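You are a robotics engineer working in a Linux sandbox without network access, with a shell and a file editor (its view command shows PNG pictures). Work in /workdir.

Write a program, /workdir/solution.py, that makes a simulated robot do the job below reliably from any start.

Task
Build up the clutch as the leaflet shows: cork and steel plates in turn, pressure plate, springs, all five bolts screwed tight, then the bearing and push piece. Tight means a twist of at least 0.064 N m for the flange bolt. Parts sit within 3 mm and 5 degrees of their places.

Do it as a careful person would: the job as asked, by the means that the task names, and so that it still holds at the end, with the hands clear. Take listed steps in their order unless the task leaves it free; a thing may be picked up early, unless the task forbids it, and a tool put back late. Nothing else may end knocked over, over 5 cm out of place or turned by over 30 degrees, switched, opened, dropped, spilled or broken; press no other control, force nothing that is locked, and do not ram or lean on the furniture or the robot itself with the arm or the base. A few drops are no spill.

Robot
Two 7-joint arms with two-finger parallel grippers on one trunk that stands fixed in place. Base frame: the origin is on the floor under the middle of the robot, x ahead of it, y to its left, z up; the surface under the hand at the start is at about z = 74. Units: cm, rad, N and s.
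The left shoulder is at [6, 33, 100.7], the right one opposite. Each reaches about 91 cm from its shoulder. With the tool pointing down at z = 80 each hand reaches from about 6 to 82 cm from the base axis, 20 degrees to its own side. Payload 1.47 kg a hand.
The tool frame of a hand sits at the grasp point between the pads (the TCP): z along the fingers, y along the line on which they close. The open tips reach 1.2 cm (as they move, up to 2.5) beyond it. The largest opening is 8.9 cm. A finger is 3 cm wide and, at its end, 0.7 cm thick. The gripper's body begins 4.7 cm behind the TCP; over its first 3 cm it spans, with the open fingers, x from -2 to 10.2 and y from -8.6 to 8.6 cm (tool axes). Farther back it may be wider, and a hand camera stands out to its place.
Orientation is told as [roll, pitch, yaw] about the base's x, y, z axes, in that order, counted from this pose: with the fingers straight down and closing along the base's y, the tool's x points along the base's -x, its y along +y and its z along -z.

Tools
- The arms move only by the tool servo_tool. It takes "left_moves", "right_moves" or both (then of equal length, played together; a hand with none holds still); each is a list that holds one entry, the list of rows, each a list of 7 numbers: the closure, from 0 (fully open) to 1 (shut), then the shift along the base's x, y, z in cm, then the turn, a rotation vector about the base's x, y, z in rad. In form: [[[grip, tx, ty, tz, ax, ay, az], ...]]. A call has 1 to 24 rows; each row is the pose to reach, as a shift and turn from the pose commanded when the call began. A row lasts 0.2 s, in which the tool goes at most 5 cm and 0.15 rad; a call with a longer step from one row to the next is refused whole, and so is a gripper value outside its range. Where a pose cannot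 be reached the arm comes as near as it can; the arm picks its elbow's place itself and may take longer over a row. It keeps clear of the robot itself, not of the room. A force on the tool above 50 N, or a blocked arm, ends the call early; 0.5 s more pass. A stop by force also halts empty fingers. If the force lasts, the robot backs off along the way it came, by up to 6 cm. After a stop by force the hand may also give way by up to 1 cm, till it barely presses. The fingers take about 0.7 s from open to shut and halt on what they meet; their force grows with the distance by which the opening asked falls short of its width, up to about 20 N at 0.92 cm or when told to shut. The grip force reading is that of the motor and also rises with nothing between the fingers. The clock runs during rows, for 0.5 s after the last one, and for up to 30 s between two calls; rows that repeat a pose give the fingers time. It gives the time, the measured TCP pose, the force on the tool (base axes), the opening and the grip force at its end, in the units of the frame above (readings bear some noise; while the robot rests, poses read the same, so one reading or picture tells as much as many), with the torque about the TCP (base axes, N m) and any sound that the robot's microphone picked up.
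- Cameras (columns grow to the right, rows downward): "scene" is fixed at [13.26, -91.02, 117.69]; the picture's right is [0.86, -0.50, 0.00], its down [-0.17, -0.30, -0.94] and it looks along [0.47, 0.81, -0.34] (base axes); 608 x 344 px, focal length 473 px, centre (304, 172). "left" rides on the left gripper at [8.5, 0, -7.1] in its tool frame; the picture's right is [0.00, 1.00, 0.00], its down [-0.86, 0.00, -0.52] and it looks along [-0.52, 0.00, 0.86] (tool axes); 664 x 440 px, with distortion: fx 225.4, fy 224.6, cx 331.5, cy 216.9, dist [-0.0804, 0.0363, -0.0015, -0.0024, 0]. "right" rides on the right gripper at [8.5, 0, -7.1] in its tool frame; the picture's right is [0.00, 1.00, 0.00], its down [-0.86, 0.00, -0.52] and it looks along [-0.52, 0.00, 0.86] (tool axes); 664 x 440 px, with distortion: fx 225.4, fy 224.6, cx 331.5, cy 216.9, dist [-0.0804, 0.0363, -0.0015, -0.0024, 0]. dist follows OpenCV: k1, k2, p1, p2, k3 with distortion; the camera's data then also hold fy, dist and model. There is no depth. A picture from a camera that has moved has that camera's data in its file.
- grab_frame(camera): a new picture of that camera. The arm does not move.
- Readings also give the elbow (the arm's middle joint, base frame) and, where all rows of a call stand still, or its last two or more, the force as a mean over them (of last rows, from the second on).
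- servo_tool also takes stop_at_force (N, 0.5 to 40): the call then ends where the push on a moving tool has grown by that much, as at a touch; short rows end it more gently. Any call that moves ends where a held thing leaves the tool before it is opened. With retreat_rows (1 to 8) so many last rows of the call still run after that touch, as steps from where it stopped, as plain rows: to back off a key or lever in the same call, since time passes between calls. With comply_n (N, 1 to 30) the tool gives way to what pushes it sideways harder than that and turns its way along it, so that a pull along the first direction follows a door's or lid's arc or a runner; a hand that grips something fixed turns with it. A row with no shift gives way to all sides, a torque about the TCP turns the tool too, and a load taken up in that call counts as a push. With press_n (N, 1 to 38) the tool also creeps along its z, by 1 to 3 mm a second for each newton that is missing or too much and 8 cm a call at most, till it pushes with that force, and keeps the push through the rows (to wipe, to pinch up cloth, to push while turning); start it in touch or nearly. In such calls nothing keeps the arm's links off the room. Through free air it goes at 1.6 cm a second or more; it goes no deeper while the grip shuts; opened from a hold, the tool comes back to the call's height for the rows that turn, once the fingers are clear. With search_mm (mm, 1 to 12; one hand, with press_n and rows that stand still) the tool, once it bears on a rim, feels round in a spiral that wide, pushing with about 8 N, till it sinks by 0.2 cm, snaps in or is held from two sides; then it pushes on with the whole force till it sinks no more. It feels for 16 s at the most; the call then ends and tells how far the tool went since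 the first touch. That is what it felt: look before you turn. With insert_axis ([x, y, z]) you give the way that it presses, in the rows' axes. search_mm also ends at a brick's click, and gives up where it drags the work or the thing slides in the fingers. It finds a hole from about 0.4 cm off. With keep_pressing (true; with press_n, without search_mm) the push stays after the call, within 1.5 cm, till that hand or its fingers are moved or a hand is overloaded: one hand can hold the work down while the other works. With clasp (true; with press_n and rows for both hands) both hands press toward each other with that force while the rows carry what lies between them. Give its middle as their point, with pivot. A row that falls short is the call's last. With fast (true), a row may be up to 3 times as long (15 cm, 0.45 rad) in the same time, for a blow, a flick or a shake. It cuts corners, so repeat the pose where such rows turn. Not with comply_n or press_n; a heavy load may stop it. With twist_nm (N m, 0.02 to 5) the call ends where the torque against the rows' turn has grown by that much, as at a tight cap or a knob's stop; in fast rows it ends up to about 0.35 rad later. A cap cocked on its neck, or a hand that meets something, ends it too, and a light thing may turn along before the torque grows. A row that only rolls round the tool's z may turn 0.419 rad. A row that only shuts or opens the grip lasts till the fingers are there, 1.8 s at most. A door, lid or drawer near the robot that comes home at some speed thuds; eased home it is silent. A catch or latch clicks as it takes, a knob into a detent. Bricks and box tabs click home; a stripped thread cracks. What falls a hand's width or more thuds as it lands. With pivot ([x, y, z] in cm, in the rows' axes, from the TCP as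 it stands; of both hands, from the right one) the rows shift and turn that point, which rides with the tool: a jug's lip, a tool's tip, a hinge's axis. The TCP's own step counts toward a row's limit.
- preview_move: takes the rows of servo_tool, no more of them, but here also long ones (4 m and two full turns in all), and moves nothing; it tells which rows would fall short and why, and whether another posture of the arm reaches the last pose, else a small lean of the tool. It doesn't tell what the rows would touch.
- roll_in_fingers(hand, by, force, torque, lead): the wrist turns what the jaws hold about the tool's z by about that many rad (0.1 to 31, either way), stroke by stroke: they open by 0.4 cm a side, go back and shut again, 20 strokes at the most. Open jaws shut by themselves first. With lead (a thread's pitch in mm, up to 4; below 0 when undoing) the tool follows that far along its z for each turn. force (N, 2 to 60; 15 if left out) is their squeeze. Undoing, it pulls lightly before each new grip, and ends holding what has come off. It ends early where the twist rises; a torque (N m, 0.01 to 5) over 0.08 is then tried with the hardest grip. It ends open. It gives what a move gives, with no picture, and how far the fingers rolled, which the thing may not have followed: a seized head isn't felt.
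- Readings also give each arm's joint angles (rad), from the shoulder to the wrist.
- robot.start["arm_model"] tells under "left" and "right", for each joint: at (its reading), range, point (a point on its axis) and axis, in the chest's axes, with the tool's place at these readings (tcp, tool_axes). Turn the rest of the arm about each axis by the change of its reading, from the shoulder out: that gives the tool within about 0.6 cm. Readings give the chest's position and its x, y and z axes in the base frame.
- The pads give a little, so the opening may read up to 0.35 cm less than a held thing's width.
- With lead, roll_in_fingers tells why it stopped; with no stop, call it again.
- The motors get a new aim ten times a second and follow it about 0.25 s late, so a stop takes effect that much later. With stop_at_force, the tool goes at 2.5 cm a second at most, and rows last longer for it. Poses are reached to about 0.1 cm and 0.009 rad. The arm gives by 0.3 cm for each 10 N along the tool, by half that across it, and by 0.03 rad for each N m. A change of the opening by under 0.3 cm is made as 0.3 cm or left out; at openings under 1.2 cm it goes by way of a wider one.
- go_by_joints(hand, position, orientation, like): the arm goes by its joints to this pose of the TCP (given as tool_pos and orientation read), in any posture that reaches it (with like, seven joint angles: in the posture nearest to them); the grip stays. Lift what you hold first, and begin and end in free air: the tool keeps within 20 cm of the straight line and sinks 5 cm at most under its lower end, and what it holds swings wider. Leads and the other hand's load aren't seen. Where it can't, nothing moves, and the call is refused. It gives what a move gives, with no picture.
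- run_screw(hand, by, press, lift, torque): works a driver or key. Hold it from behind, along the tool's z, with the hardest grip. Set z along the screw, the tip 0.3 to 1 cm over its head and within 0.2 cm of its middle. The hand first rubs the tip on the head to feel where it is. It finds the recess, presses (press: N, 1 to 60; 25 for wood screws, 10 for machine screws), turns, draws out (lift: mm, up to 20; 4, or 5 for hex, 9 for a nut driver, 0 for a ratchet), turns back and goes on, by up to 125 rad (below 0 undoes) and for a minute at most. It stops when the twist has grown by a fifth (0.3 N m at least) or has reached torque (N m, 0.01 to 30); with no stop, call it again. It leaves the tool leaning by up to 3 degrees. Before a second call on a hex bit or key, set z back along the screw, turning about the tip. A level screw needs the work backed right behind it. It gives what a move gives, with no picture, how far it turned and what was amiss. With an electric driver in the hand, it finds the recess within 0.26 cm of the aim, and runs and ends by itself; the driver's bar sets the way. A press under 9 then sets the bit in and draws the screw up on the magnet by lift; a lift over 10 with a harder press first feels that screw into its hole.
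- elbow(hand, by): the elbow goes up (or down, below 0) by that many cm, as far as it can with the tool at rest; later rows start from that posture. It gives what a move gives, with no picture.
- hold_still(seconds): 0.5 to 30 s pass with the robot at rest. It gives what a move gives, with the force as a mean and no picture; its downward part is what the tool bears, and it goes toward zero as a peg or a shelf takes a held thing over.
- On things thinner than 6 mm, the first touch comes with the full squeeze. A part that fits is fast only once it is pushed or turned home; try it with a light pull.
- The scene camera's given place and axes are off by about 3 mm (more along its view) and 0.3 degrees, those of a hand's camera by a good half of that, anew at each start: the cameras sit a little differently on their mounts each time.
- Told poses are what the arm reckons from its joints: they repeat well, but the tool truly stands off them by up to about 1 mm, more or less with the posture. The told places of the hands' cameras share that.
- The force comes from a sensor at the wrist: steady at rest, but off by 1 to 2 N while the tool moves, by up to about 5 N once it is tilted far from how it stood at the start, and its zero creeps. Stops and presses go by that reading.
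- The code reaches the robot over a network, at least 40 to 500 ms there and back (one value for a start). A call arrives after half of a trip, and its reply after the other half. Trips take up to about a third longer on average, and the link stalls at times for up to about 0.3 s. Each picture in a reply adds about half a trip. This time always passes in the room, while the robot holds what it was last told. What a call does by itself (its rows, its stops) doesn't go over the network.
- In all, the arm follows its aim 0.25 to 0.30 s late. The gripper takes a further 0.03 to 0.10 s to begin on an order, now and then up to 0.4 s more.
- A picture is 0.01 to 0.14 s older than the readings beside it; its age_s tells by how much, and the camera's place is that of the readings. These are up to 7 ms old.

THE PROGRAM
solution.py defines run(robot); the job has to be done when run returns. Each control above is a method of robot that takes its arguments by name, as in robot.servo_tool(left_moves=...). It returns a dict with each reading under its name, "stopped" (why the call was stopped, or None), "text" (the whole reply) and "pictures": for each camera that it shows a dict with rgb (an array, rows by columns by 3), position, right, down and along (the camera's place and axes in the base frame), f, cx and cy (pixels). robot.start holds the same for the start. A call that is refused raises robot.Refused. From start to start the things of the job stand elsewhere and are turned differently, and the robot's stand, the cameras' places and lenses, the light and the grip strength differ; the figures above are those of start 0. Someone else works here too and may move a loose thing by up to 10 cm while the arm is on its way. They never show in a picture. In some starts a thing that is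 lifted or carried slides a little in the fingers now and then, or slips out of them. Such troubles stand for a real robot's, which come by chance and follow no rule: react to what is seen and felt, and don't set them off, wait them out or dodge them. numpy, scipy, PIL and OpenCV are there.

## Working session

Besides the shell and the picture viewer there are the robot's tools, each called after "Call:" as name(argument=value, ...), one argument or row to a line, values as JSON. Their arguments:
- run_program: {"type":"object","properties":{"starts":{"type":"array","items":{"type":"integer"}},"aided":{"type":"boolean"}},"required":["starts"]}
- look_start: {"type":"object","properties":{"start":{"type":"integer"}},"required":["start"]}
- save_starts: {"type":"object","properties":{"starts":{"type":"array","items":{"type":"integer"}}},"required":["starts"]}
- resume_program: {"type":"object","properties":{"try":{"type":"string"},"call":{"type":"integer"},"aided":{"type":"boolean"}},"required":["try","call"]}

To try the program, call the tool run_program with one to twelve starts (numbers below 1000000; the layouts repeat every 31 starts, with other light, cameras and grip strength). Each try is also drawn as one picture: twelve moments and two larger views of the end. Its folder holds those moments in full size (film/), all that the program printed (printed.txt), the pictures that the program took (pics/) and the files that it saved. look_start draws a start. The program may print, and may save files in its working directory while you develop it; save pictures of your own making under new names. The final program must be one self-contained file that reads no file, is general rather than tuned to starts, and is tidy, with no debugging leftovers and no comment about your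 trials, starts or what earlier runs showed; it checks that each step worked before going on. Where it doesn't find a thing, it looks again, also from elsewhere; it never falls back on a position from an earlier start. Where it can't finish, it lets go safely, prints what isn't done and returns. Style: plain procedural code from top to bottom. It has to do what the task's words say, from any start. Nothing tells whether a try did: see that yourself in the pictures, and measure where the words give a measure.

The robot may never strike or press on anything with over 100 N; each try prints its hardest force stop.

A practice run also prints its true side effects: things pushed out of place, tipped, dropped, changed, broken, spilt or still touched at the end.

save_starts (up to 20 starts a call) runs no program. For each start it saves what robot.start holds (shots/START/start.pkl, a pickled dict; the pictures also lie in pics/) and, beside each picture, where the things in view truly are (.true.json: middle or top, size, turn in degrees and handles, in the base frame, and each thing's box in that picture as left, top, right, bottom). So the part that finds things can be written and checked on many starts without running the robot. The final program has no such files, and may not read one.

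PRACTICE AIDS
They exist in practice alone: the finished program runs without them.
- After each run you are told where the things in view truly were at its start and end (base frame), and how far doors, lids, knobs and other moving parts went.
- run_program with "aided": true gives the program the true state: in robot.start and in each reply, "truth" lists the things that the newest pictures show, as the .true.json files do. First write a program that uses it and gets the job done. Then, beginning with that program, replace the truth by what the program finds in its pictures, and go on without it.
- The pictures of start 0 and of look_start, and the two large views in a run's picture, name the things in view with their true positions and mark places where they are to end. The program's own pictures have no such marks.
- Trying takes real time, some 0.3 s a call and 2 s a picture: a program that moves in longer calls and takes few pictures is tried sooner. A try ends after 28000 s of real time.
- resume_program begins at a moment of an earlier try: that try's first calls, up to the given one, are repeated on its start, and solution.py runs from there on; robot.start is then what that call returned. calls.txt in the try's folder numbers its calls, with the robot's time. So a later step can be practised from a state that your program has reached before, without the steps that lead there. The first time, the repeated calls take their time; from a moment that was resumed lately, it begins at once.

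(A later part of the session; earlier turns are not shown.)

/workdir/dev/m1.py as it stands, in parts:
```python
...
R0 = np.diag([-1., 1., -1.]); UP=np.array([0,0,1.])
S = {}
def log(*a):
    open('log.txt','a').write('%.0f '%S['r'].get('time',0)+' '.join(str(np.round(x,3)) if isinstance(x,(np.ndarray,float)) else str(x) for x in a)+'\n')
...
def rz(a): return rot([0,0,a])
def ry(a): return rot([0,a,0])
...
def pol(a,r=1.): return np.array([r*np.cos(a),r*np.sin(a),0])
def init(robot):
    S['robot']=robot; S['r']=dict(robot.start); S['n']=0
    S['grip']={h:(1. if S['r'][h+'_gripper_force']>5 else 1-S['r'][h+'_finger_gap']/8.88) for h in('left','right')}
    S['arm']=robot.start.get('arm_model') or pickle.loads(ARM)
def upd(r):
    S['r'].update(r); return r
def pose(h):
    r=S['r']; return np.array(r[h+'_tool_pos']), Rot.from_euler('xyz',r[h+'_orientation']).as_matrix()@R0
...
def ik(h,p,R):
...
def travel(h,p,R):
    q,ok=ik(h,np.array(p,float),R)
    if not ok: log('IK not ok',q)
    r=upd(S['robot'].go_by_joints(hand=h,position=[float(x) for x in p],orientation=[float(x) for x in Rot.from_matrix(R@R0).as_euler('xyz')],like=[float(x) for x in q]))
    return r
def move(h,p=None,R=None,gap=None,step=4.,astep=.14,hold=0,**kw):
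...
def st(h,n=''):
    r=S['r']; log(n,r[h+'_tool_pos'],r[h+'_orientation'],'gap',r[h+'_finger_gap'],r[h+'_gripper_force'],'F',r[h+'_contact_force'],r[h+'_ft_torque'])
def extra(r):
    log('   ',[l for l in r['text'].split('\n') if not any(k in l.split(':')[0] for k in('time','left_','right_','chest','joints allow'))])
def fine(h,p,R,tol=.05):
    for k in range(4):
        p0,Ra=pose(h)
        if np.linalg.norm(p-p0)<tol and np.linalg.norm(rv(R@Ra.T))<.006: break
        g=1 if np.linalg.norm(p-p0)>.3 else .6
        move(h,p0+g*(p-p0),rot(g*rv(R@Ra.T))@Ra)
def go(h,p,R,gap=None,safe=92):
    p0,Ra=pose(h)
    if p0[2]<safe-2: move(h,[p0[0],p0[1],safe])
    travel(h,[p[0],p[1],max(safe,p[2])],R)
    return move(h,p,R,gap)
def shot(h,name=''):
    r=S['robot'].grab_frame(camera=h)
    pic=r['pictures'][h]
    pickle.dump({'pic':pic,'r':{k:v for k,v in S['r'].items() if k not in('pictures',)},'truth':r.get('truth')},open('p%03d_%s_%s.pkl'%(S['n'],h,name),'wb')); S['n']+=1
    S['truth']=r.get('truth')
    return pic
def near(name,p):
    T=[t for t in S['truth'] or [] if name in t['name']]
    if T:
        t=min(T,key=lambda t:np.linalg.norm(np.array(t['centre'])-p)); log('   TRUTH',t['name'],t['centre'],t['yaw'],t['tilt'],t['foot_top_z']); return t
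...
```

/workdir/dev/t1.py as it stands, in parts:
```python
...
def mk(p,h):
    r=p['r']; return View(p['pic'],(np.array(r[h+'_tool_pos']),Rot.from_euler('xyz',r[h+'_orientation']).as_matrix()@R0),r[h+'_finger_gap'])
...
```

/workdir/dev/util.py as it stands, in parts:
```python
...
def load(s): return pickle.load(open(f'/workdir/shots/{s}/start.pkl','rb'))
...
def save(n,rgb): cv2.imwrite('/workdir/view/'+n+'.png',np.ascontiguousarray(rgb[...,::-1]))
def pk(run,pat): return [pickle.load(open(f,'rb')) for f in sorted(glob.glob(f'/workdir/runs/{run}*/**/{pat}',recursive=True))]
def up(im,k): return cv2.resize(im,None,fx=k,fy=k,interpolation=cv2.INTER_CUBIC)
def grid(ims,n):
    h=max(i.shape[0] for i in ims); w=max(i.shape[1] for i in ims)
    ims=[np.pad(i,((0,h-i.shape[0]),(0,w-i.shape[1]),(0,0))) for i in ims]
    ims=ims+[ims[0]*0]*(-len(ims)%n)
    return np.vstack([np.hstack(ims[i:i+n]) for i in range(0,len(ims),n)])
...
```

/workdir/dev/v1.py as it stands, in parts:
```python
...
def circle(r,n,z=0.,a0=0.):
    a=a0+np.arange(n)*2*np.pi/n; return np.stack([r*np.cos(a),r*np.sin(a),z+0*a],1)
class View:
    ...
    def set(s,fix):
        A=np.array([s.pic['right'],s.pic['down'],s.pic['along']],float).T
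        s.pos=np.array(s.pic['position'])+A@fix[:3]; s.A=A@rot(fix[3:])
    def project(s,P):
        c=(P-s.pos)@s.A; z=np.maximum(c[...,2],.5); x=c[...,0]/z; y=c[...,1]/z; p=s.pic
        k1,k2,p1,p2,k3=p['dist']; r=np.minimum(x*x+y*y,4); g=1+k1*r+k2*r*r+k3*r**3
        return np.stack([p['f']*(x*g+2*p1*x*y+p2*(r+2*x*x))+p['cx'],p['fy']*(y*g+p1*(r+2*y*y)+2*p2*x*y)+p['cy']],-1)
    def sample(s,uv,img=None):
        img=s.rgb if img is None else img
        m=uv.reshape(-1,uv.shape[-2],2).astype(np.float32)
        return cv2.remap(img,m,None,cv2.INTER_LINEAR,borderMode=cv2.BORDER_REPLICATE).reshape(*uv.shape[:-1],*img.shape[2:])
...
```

View /workdir/view/a.png

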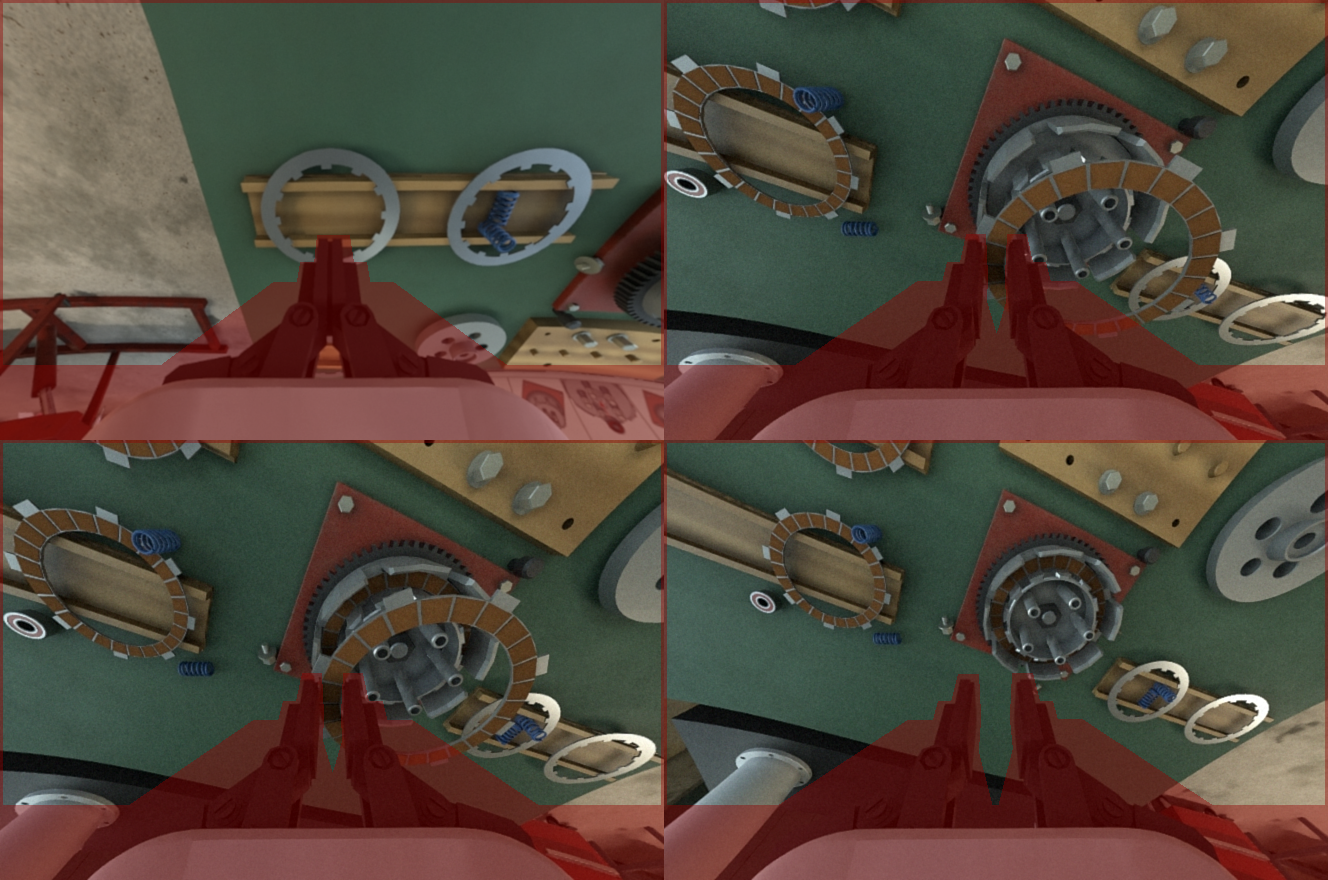

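```bash
cd /workdir/dev; cat > t2.py <<'EOF'
from t1 import *
FIX=np.array([.113,.093,-.339,0,0,0])
def orth(v,c,z,half,res=.02,gam=.7):
    g=np.arange(-half,half+1e-6,res); X,Y=np.meshgrid(g,g,indexing='ij')
    im=v.sample(v.project(np.stack([c[0]+X,c[1]+Y,X*0+z],-1)))
    return (255*(im.clip(0,255)/255)**gam).astype(np.uint8)
def over(v,curves,c,r=90,k=5,gam=.7):
    u=v.project(np.array(c,float)).astype(int); u=np.maximum(u,r)
    im=up((255*(v.rgb[u[1]-r:u[1]+r,u[0]-r:u[0]+r]/255)**gam).astype(np.uint8),k)
    for P in curves:
        for q in (v.project(P)-u+r+.5)*k-.5: cv2.circle(im,(int(round(q[0])),int(round(q[1]))),1,(255,0,0),-1)
    return im
if __name__=='__main__':
    a=mk(pk('004','p014*')[0],'right'); b=mk(pk('005','p011*')[0],'right'); c=mk(pk('004','p009*')[0],'right')
    for v in(a,b,c): v.set(FIX)
    o=np.array([71.5,-19.03,0])
    cur=[circle(5.8,60,75.8)+o,circle(5.8,60,74.)+o,circle(1.55,24,77.2)+o,circle(1.3,24,77.2)+o,circle(.55,12,76.6)+o]+[circle(.9,16,75.8)+o+pol(np.radians(-73+72*k),2.85) for k in range(5)]
    o2=np.array([56.5,-.05,0])
    cur2=[circle(.5,12,82.65)+o2+pol(np.radians(72*k),2.85) for k in range(5)]+[circle(6.05,60,80.7)+o2,circle(4.25,60,80.2)+o2,o2+np.array([[x,y,74.8] for x in np.linspace(-8.5,8.5,18) for y in np.linspace(-8.5,8.5,18) if max(abs(x),abs(y))>8.4])]
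    save('a',grid([over(a,cur,o+UP*76,80,4),over(b,cur,o+UP*75,90,3.5),over(c,cur2,o2+UP*79,100,3.2)],3))
EOF
python3 t2.py
```

```text
(no output)
```

View /workdir/view/a.png

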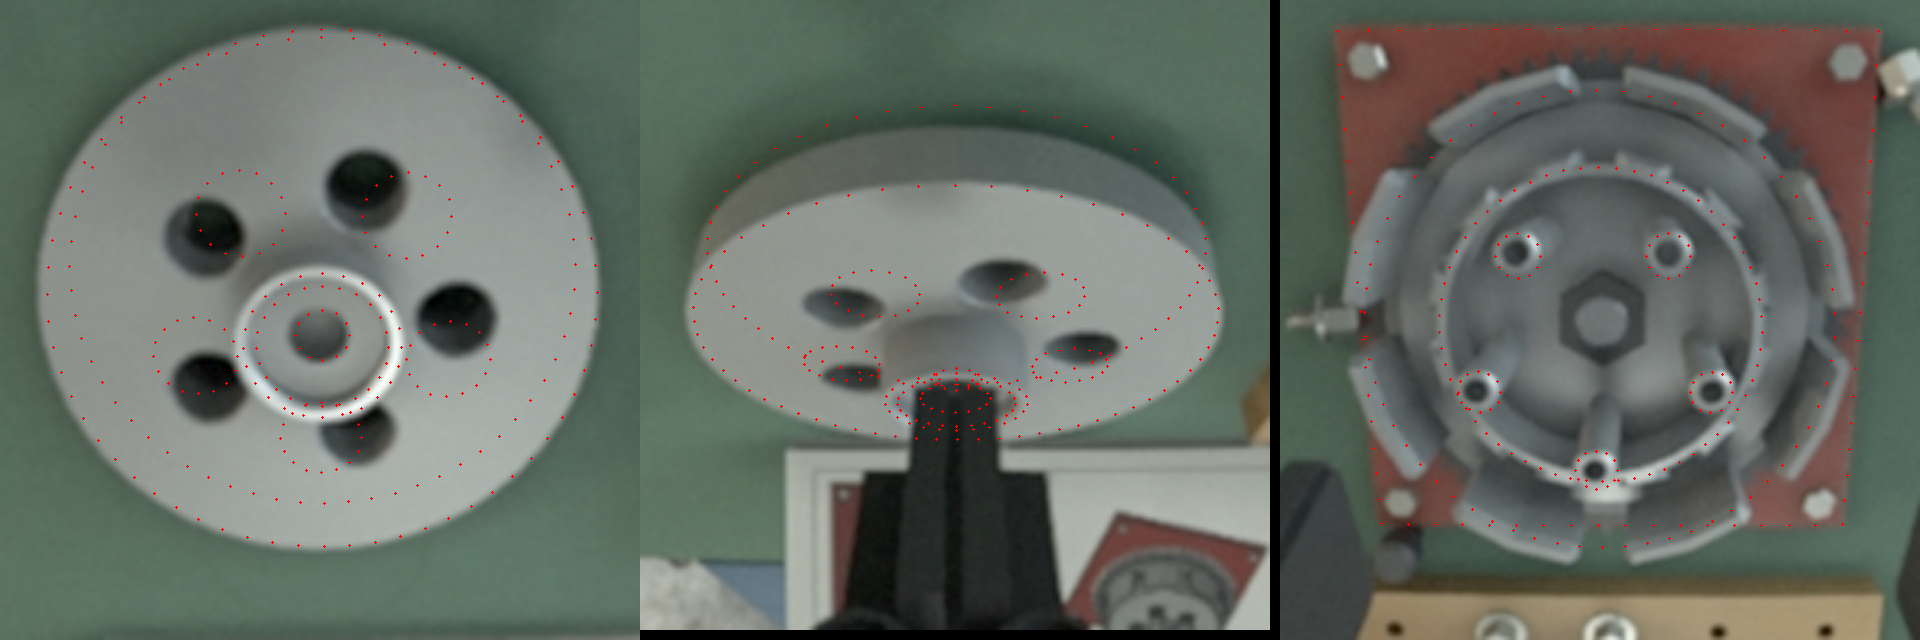

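```bash
cd /workdir
cat > dev/e2.py <<'EOF'
C=np.array([56.5,0,0])
def park(h):
    s=1 if h=='left' else -1
    p,R=pose(h)
    if p[2]<90: move(h,[p[0],p[1],92])
    travel(h,[42,40*s,97],rz(1.2*s)@R0)
def ring(h,c,yaw,kind,a,tilt=0):
    sym=np.radians(45 if kind=='cork' else 30)
    a=np.radians(a); s=1 if h=='left' else -1
    R=ry(-tilt)@rz(a+np.pi/2)@R0
    tip=np.array([*c,75.05])+pol(a,5.2); p=tip-R[:,2]*2.52
    if not ik(h,p,R)[1] or abs(ik(h,p,R)[0][6])>2.7: R=R@rz(np.pi)
    go(h,p+UP*2,R,2.9,safe=89); move(h,p,R,step=1); st(h,'at ring')
    move(h,gap=0); st(h,'shut')
    move(h,p+UP*12,R,step=2); shot(h,'held'); t=near(kind,p+UP*10); p1,R1=pose(h)
    rel=R1.T@(np.array(t['centre'])-p1); y=np.radians(t['yaw'])
    d=np.radians(108*s if not tilt else 108*s)-a; d=np.round((y+d)/sym)*sym-y
    R2=rz(d)@R1
    p2=C+UP*81.2-R2@rel
    go(h,p2+UP*3.5,R2); st(h,'hover'); shot(h,'hover'); near(kind,C+UP*83)
    move(h,p2+UP*.8,R2,step=1); fine(h,p2+UP*.8,R2,.07)
    r=move(h,p2-UP*.8,R2,step=.15,stop_at_force=2); st(h,'touch'); shot(h,'touch'); near(kind,C+UP*82)
    r=move(h,gap=S['r'][h+'_finger_gap']+.6); st(h,'open')
    move(h,pose(h)[0]+UP*9); shot(h,'after'); near(kind,C+UP*81)
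def run(robot):
    init(robot)
    park('right'); h='left'
    R=rz(1.)@R0
    go(h,[69.4,17.7,80],R,3.); move(h,gap=0); st(h,'spring'); go(h,[38,20,79],R,safe=88); move(h,[38,20,78],step=.15,stop_at_force=2); st(h,'down'); move(h,gap=3); shot(h,'spr'); near('spring',np.array([38,20,75]))
    ring('left',(51.1,38.6),-65,'cork',90); park('left')
    ring('right',(51.1,-36.7),-56,'steel',-89); park('right')
    ring('left',(67.1,38.4),-13,'cork',90); park('left')
    ring('right',(74.4,-37.2),-37,'steel',-90,.28); park('right')
    ring('left',(50.9,22.6),-91,'cork',90); park('left')
    ring('right',(50.8,-20.7),-78,'steel',-89); park('right')
    ring('left',(66.9,22.4),-39,'cork',90); park('left')
    h='right'; a=np.radians(-73+18+18)
    R=rz(a-np.pi/2)@R0
    go(h,[71.5,-19,76.4+2.5],R,4.6); move(h,gap=0); st(h,'pp'); move(h,[71.5,-19,90],step=2); st(h,'pp up'); shot(h,'pp'); t=near('pressure',C); p1,R1=pose(h)
    rel=R1.T@(np.array(t['centre'])-p1); y=np.radians(t['yaw']+18); d=np.round(y/1.2566)*1.2566-y
    R2=rz(d)@R1; p2=C+UP*84.8-R2@rel
    go(h,p2,R2); fine(h,p2,R2); st(h,'hover'); shot(h,'hover'); near('pressure',C)
    move(h,p2-UP*4,R2,step=.2,stop_at_force=2); st(h,'touch'); shot(h,'touch'); near('pressure',C)
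    r=move(h,gap=3.9); extra(r); st(h,'open'); move(h,pose(h)[0]+UP*6); shot(h,'after'); near('pressure',C)
EOF
cat dev/m1.py dev/e2.py > solution.py
```

```text
(no output)
```

Call:
run_program(
  starts=[0],
  aided=true,
)

```text
start 0: the program ran to its end; ended at 249 s after 161 calls; force stops 0; side effects: none; picture: runs/008_start0/film.png
truly, at the start (base frame, cm): cork friction plate middle [50.9, 22.6, 75.5], turned -91.0 degrees; steel clutch plate middle [50.8, -20.7, 75.5], turned -78.0 degrees; cork friction plate middle [51.1, 38.6, 75.5], turned -65.0 degrees; steel clutch plate middle [51.1, -36.7, 75.5], turned -56.0 degrees; cork friction plate middle [66.9, 22.4, 75.5], turned -39.0 degrees; steel clutch plate middle [74.4, -37.2, 75.5], turned -37.0 degrees; cork friction plate middle [67.1, 38.4, 75.5], turned -13.0 degrees; pressure plate middle [71.5, -19.0, 75.6], turned -73.0 degrees; clutch spring middle [69.4, 17.7, 77.3], turned 104.0 degrees; clutch spring middle [52.5, -22.0, 76.1], turned -119.0 degrees; clutch spring middle [56.6, 19.3, 75.6], turned -111.0 degrees; clutch spring middle [45.1, 16.0, 74.7], turned -158.0 degrees; clutch spring middle [50.1, -21.8, 75.2], turned 91.0 degrees; release bearing middle [44.4, 30.4, 74.5], turned 103.0 degrees; push piece middle [65.7, -7.5, 75.2], turned -9.0 degrees; flange bolt middle [49.9, 9.5, 74.9], turned 118.0 degrees
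truly, at the end (base frame, cm): cork friction plate middle [56.5, 0.0, 79.1], turned -90.0 degrees; steel clutch plate middle [56.5, 0.1, 79.3], turned -90.0 degrees; cork friction plate middle [56.5, 0.0, 78.1], turned -45.0 degrees; cork friction plate middle [56.5, 0.0, 79.5], turned 0.0 degrees; pressure plate middle [56.5, 0.0, 80.7], turned -90.0 degrees; clutch spring middle [38.1, 20.0, 75.6], turned 104.0 degrees; clutch spring middle [52.5, -22.0, 76.1], turned -119.0 degrees; clutch spring middle [56.7, 19.3, 75.6], turned -108.0 degrees; clutch spring middle [45.1, 16.0, 74.7], turned -158.0 degrees; clutch spring middle [50.1, -21.8, 75.2], turned 91.0 degrees; release bearing middle [44.4, 30.4, 74.5], turned 103.0 degrees; push piece middle [65.7, -7.5, 75.2], turned -9.0 degrees; flange bolt middle [49.9, 9.5, 74.9], turned 118.0 degrees; flange bolt middle [45.2, -5.0, 74.9], turned 167.0 degrees; flange bolt middle [69.0, 0.0, 75.5], turned -90.0 degrees; flange bolt middle [69.0, -4.0, 75.5], turned -90.0 degrees
```

```bash
cd /workdir; grep -v "stopped\|hover\|open" runs/008*/log.txt | cut -c1-110
```

```text
9 spring [69.31, 17.69, 79.97] [0.0, -0.003, 0.993] gap 1.55 20.0 F [-0.1, 0.2, 0.0] [-0.02, -0.02, 0.0]
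16 down [38.1, 19.98, 78.27] [-0.005, 0.002, 1.002] gap 1.55 19.9 F [0.0, -0.1, 0.0] [0.01, 0.01, 0.0]
18    TRUTH clutch spring [38.1, 20.0, 75.6] 104.0 0 [74.0, 77.2]
25 at ring [51.05, 43.8, 77.44] [-0.003, -0.002, 3.14] gap 2.95 0.0 F [0.1, 0.0, 0.0] [-0.01, 0.03, 0.01]
27 shut [51.1, 43.79, 77.45] [-0.003, -0.002, 3.14] gap 1.45 20.3 F [0.1, 0.0, 0.2] [0.01, 0.02, 0.0]
29    TRUTH cork friction plate [51.0, 38.6, 87.7] -66.0 0 [87.5, 87.9]
34    TRUTH cork friction plate [56.4, 0.1, 84.8] -45.0 1 [84.6, 85.0]
38 touch [54.68, 4.83, 83.25] [0.003, 0.002, -2.764] gap 1.45 19.6 F [-0.1, 0.2, 0.5] [-0.01, 0.02, 0.01]
38    TRUTH cork friction plate [56.5, -0.1, 81.4] -44.0 0 [81.2, 81.6]
41    TRUTH cork friction plate [56.5, 0.0, 78.1] -45.0 0 [78.0, 78.3]
52 at ring [51.23, -41.92, 77.53] [0.003, -0.002, -3.122] gap 2.88 0.0 F [-0.4, 0.3, 0.3] [-0.07, -0.06, 0.0]
53 shut [51.21, -41.91, 77.52] [0.002, 0.0, -3.122] gap 1.6 19.7 F [-0.3, 0.0, 0.3] [0.03, -0.04, 0.0]
56    TRUTH steel clutch plate [51.1, -36.8, 87.6] -56.0 0 [87.5, 87.6]
61    TRUTH steel clutch plate [56.5, -0.1, 84.7] -90.0 0 [84.6, 84.8]
66 touch [53.77, -4.35, 83.86] [0.007, 0.007, 2.567] gap 1.6 20.1 F [0.3, -1.9, -1.3] [-0.09, -0.02, -0.03]
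66    TRUTH steel clutch plate [56.6, 0.0, 81.9] -90.0 1 [81.8, 82.1]
70    TRUTH steel clutch plate [56.5, 0.0, 78.4] -90.0 0 [78.3, 78.5]
81 at ring [67.11, 43.65, 77.61] [-0.002, 0.002, -3.136] gap 2.92 0.1 F [0.0, 0.0, 0.2] [0.01, 0.01, 0.0]
82 shut [67.12, 43.65, 77.63] [-0.002, 0.002, -3.136] gap 2.0 19.7 F [0.1, 0.0, 0.2] [0.04, 0.01, 0.01]
84    TRUTH cork friction plate [67.0, 38.1, 87.5] -13.0 0 [87.3, 87.7]
90    TRUTH cork friction plate [56.4, 0.1, 84.7] 0.0 0 [84.5, 84.9]
96 touch [55.3, 5.43, 83.07] [0.003, -0.002, -2.924] gap 2.0 19.8 F [0.0, 0.0, 0.8] [0.07, -0.01, 0.0]
96    TRUTH cork friction plate [56.4, 0.1, 81.0] -1.0 0 [80.8, 81.2]
99    TRUTH cork friction plate [56.5, 0.0, 78.6] 0.0 0 [78.5, 78.8]
110 at ring [73.77, -42.44, 77.5] [-0.004, 0.281, 3.142] gap 2.88 0.2 F [-0.1, -0.1, 0.3] [0.01, -0.02, 0.0]
111 shut [73.74, -42.47, 77.46] [-0.004, 0.281, 3.142] gap 1.6 19.6 F [0.2, 0.4, 0.6] [-0.02, 0.01, 0.0]
114    TRUTH steel clutch plate [74.5, -37.4, 87.5] -39.0 0 [87.4, 87.6]
119    TRUTH steel clutch plate [56.5, -0.1, 84.7] -59.0 0 [84.6, 84.8]
127 touch [53.91, -4.37, 83.53] [-0.002, 0.274, 2.775] gap 1.6 19.8 F [-0.3, -0.2, 0.5] [-0.03, 0.01, 0.02]
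127    TRUTH steel clutch plate [56.5, 0.0, 81.5] -59.0 0 [81.4, 81.6]
131    TRUTH steel clutch plate [56.5, 0.0, 78.8] -60.0 0 [78.8, 78.9]
142 at ring [50.87, 27.76, 77.52] [-0.004, -0.002, 3.14] gap 2.88 0.0 F [0.2, -0.2, 0.2] [0.04, 0.03, 0.01]
143 shut [50.84, 27.78, 77.55] [-0.004, 0.0, -3.136] gap 2.0 20.0 F [-0.1, -0.1, 0.1] [0.02, 0.01, 0.0]
146    TRUTH cork friction plate [50.9, 22.3, 87.6] -91.0 0 [87.4, 87.8]
150    TRUTH cork friction plate [56.4, 0.1, 84.7] -90.0 0 [84.5, 84.9]
154 touch [56.36, 5.5, 83.15] [0.003, 0.0, -3.128] gap 2.0 20.3 F [0.0, -0.2, 0.4] [0.05, -0.02, 0.0]
154    TRUTH cork friction plate [56.4, 0.0, 81.2] -90.0 0 [81.0, 81.4]
157    TRUTH cork friction plate [56.5, 0.0, 79.1] -90.0 0 [78.9, 79.2]
168 at ring [50.77, -25.86, 77.51] [0.0, -0.002, -3.12] gap 2.88 0.0 F [-0.4, -0.1, 0.2] [0.01, -0.06, 0.0]
170 shut [50.78, -25.87, 77.53] [0.0, -0.002, -3.12] gap 1.6 19.5 F [0.0, -0.1, 0.4] [-0.02, 0.03, 0.0]
172    TRUTH steel clutch plate [50.6, -21.0, 87.6] -74.0 0 [87.5, 87.7]
177    TRUTH steel clutch plate [56.5, -0.1, 84.7] -90.0 1 [84.6, 84.9]
184 touch [55.43, -4.84, 83.21] [0.001, 0.004, 2.887] gap 1.6 19.6 F [0.0, 0.0, 0.2] [0.0, 0.0, -0.01]
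184    TRUTH steel clutch plate [56.4, 0.0, 81.2] -90.0 0 [81.1, 81.3]
187    TRUTH steel clutch plate [56.5, 0.1, 79.3] -90.0 0 [79.2, 79.4]
198 at ring [66.97, 27.55, 77.6] [-0.002, 0.002, 3.138] gap 2.88 0.1 F [0.0, 0.0, 0.0] [0.0, 0.01, 0.01]
200 shut [66.99, 27.55, 77.63] [-0.002, 0.002, 3.138] gap 2.05 20.1 F [0.0, -0.3, 0.3] [0.05, 0.01, 0.01]
202    TRUTH cork friction plate [66.9, 22.1, 87.5] -38.0 0 [87.3, 87.7]
208    TRUTH cork friction plate [56.5, -0.1, 84.6] 0.0 0 [84.5, 84.8]
216 touch [53.06, 4.38, 83.99] [0.002, -0.001, -2.471] gap 2.05 20.0 F [-2.2, 4.0, 1.1] [0.04, 0.02, -0.01]
216    TRUTH cork friction plate [56.4, 0.0, 81.9] 0.0 0 [81.7, 82.1]
219    TRUTH cork friction plate [56.5, 0.0, 79.5] 0.0 0 [79.4, 79.7]
231 pp [71.5, -19.06, 78.87] [0.002, -0.002, -2.216] gap 3.15 20.1 F [-0.5, 0.0, 0.5] [0.02, -0.04, -0.01]
233 pp up [71.48, -19.0, 89.97] [0.0, -0.003, -2.216] gap 3.15 20.1 F [0.2, -0.2, -1.0] [0.04, 0.04, 0.0]
233    TRUTH pressure plate [71.5, -19.0, 86.7] -73.0 0 [85.1, 88.3]
240    TRUTH pressure plate [56.5, 0.0, 84.8] -90.0 0 [83.2, 86.4]
245 touch [56.49, -0.05, 84.96] [-0.002, -0.003, -2.506] gap 3.15 19.5 F [0.2, -0.1, -1.3] [-0.01, 0.03, 0.0]
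245    TRUTH pressure plate [56.5, 0.0, 81.7] -90.0 0 [80.1, 83.3]
247     []
248    TRUTH pressure plate [56.5, 0.0, 80.7] -90.0 0 [79.1, 82.3]
```

```bash
cd /workdir
cat > dev/e3.py <<'EOF'
C=np.array([56.5,0,0])
def park(h):
    s=1 if h=='left' else -1
    p,R=pose(h)
    if p[2]<90: move(h,[p[0],p[1],92])
    travel(h,[42,40*s,97],rz(1.2*s)@R0)
def spring(h,c,top,k,yaw,yaw2):
    R=rz(yaw)@R0; go(h,[*c,top-.9+2.54],R,2.8,safe=88); move(h,gap=0); st(h,'spring')
    move(h,pose(h)[0]+UP*8); shot(h,'held'); t=near('spring',pose(h)[0]-UP*3); p1,R1=pose(h); rel=R1.T@(np.array(t['centre'])-p1)
    R2=rz(yaw2)@R0; P=C+pol(np.radians(72*k),2.9); p2=P+UP*84.6-R2@rel
    go(h,p2,R2); fine(h,p2,R2); shot(h,'hover'); near('spring',P+UP*84)
    move(h,p2-UP*3,R2,step=.2,stop_at_force=2); st(h,'down'); shot(h,'down'); near('spring',P+UP*82)
    move(h,gap=2.1); move(h,pose(h)[0]+UP*6); shot(h,'after'); near('spring',P+UP*82)
def run(robot):
    init(robot); park('right')
    spring('left',(38.1,20),77.2,2,1.,np.radians(144))
    spring('left',(56.7,19.3),77.2,3,1.,np.radians(216))
    park('left'); h='right'
    R=rz(-1.57)@R0
    go(h,[69,-4,75.75+2.53],R,2.6,safe=88); shot(h,'bolt'); move(h,gap=0); st(h,'bolt'); move(h,pose(h)[0]+UP*8); shot(h,'held'); t=near('bolt',pose(h)[0]-UP*3)
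    p1,R1=pose(h); rel=R1.T@(np.array(t['centre'])-p1)
    P=C+pol(np.radians(216),2.9); p2=P+UP*84.3-R@rel
    go(h,p2,R); fine(h,p2,R); shot(h,'hover'); near('bolt',P+UP*84)
    move(h,p2-UP*2,R,step=.1,stop_at_force=3); st(h,'down'); shot(h,'down'); near('bolt',P+UP*84)
    r=move(h,hold=4,press_n=6); st(h,'press'); extra(r); shot(h,'down'); near('bolt',P+UP*84)
    for by in (3,6.28,12.56,31):
        r=upd(robot.roll_in_fingers(hand=h,by=by,lead=1.,torque=.1)); st(h,'roll'); extra(r); log(r['stopped']); shot(h,'roll'); near('bolt',P+UP*84); near('spring',P+UP*81)
        if r['stopped']: break
EOF
cat dev/m1.py dev/e3.py > solution.py
```

```text
(no output)
```

Call:
resume_program(
  try="008_start0",
  call=161,
  aided=true,
)

```text
start 0: the program ran to its end; ended at 338 s after 56 calls; force stops 0; side effects: none; picture: runs/009_start0/film.png
truly, at the start (base frame, cm): cork friction plate middle [50.9, 22.6, 75.5], turned -91.0 degrees; steel clutch plate middle [50.8, -20.7, 75.5], turned -78.0 degrees; cork friction plate middle [51.1, 38.6, 75.5], turned -65.0 degrees; steel clutch plate middle [51.1, -36.7, 75.5], turned -56.0 degrees; cork friction plate middle [66.9, 22.4, 75.5], turned -39.0 degrees; steel clutch plate middle [74.4, -37.2, 75.5], turned -37.0 degrees; cork friction plate middle [67.1, 38.4, 75.5], turned -13.0 degrees; pressure plate middle [71.5, -19.0, 75.6], turned -73.0 degrees; clutch spring middle [69.4, 17.7, 77.3], turned 104.0 degrees; clutch spring middle [52.5, -22.0, 76.1], turned -119.0 degrees; clutch spring middle [56.6, 19.3, 75.6], turned -111.0 degrees; clutch spring middle [45.1, 16.0, 74.7], turned -158.0 degrees; clutch spring middle [50.1, -21.8, 75.2], turned 91.0 degrees; release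 bearing middle [44.4, 30.4, 74.5], turned 103.0 degrees; push piece middle [65.7, -7.5, 75.2], turned -9.0 degrees; flange bolt middle [49.9, 9.5, 74.9], turned 118.0 degrees
truly, at the end (base frame, cm): cork friction plate middle [56.5, 0.0, 79.1], turned -90.0 degrees; cork friction plate middle [56.5, 0.0, 78.1], turned -45.0 degrees; cork friction plate middle [56.5, 0.0, 79.5], turned 0.0 degrees; cork friction plate middle [56.5, 0.0, 78.6], turned 0.0 degrees; pressure plate middle [56.5, 0.0, 80.7], turned -90.0 degrees; clutch spring middle [54.2, 1.7, 80.9], turned -167.0 degrees; clutch spring middle [52.5, -22.0, 76.1], turned -119.0 degrees; clutch spring middle [54.2, -1.7, 80.9], turned 56.0 degrees; clutch spring middle [45.1, 16.0, 74.7], turned -158.0 degrees; clutch spring middle [50.1, -21.8, 75.2], turned 91.0 degrees; release bearing middle [44.4, 30.4, 74.5], turned 103.0 degrees; push piece middle [65.7, -7.5, 75.2], turned -9.0 degrees; flange bolt middle [49.9, 9.5, 74.9], turned 118.0 degrees; flange bolt middle [45.2, -5.0, 74.9], turned 167.0 degrees; flange bolt middle [68.8, -0.1, 75.5], turned -90.0 degrees; flange bolt middle [79.1, -17.6, 74.8], turned 95.0 degrees
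```

```bash
cd /workdir; ls -d runs/009*; grep -v "  stopped" runs/009*/log.txt | cut -c1-330
```

```text
runs/009_start0
257 spring [38.04, 20.06, 78.85] [0.002, 0.0, 0.998] gap 1.55 20.1 F [0.0, 0.2, 0.0] [-0.02, 0.01, 0.0]
258    TRUTH clutch spring [38.1, 20.0, 83.6] 104.0 0 [81.9, 85.2]
266    TRUTH clutch spring [54.1, 1.6, 84.5] -169.0 0 [82.9, 86.1]
268 down [54.1, 1.71, 87.32] [0.0, 0.002, 2.513] gap 1.55 19.6 F [0.0, 0.0, 0.1] [-0.01, 0.0, 0.0]
268    TRUTH clutch spring [54.1, 1.6, 84.1] -168.0 2 [82.5, 85.7]
272    TRUTH clutch spring [54.2, 1.7, 80.9] -167.0 0 [79.3, 82.5]
278 spring [56.7, 19.37, 78.75] [-0.002, -0.002, 1.0] gap 1.45 20.0 F [-0.2, 0.0, 0.0] [0.01, -0.01, 0.0]
279    TRUTH clutch spring [56.7, 19.2, 83.7] -101.0 1 [82.0, 85.3]
291    TRUTH clutch spring [54.2, -1.8, 84.6] 58.0 0 [83.0, 86.3]
293 down [54.15, -1.74, 87.21] [0.0, 0.0, -2.513] gap 1.45 20.0 F [-0.2, 0.1, -0.2] [0.0, -0.01, 0.0]
293    TRUTH clutch spring [54.2, -1.8, 84.1] 58.0 1 [82.4, 85.7]
296    TRUTH clutch spring [54.2, -1.7, 80.9] 56.0 0 [79.3, 82.5]
310 bolt [68.99, -3.85, 78.43] [-0.002, -0.002, -1.569] gap 1.4 20.3 F [-0.6, -0.5, 1.8] [0.04, -0.02, 0.0]
311    TRUTH flange bolt [49.9, 9.5, 74.9] 118.0 104 [73.5, 76.2]
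313 IK not ok [ 0.259  1.064  0.     0.438  0.     1.639 -1.313]
318    TRUTH flange bolt [49.9, 9.5, 74.9] 118.0 104 [73.5, 76.2]
323 down [73.23, -15.17, 93.81] [0.0, 0.0, -1.569] gap 1.4 19.5 F [-0.3, -0.2, 0.2] [0.02, -0.04, 0.0]
323    TRUTH flange bolt [49.9, 9.5, 74.9] 118.0 104 [73.5, 76.2]
326 press [73.27, -15.19, 92.32] [0.0, 0.0, -1.569] gap 1.4 19.7 F [0.1, 0.0, 0.2] [0.0, 0.01, 0.0]
326     []
326    TRUTH flange bolt [49.9, 9.5, 74.9] 118.0 104 [73.5, 76.2]
334 roll [73.2, -15.26, 92.24] [0.005, -0.002, 1.712] gap 2.15 0.1 F [-0.2, -0.1, 0.4] [0.02, -0.04, -0.01]
334     ['heard: thud', 'fingers rolled: 3.002', 'strokes: 2']
334 None
334    TRUTH flange bolt [49.9, 9.5, 74.9] 118.0 104 [73.5, 76.2]
334    TRUTH clutch spring [54.2, -1.7, 80.9] 56.0 0 [79.3, 82.5]
337 roll [73.2, -15.26, 92.25] [0.005, -0.002, 1.712] gap 0.0 16.1 F [-0.1, 0.1, 0.3] [-0.01, -0.02, -0.01]
337     ['fingers rolled: 0.0', 'strokes: 0', 'stopped: the jaws are shut, and hold nothing']
337 the jaws are shut, and hold nothing
337    TRUTH flange bolt [49.9, 9.5, 74.9] 118.0 104 [73.5, 76.2]
337    TRUTH clutch spring [54.2, -1.7, 80.9] 56.0 0 [79.3, 82.5]
```

```bash
cd /workdir/dev; cat > show.py <<'EOF'
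import sys
from util import *
run=sys.argv[1]; pats=sys.argv[2].split(','); box=eval(sys.argv[3]) if len(sys.argv)>3 else (170,330,250,410); k=float(sys.argv[4]) if len(sys.argv)>4 else 2.5; n=int(sys.argv[5]) if len(sys.argv)>5 else 4
ims=[]
for p in pats:
    for f in sorted(glob.glob(f'/workdir/runs/{run}*/p{p}*.pkl')):
        d=pickle.load(open(f,'rb')); rgb=d['pic']['rgb']
        im=up((255*(rgb[box[0]:box[1],box[2]:box[3]]/255.)**.75).astype(np.uint8),k); cv2.putText(im,f.split('/')[-1][1:-4],(3,14),0,.5,(255,255,0),1); ims.append(im)
save('a',grid(ims,n))
EOF
ls ../runs/009*/*.pkl | xargs -n1 basename | tr '\n' ' '; python3 show.py 009 000,001,002,003,006,007,008,009 "(170,330,250,410)" 2.5
```

```text
p000_left_held.pkl p001_left_hover.pkl p002_left_down.pkl p003_left_after.pkl p004_left_held.pkl p005_left_hover.pkl p006_left_down.pkl p007_left_after.pkl p008_right_bolt.pkl p009_right_held.pkl p010_right_hover.pkl p011_right_down.pkl p012_right_down.pkl p013_right_roll.pkl p014_right_roll.pkl 
```

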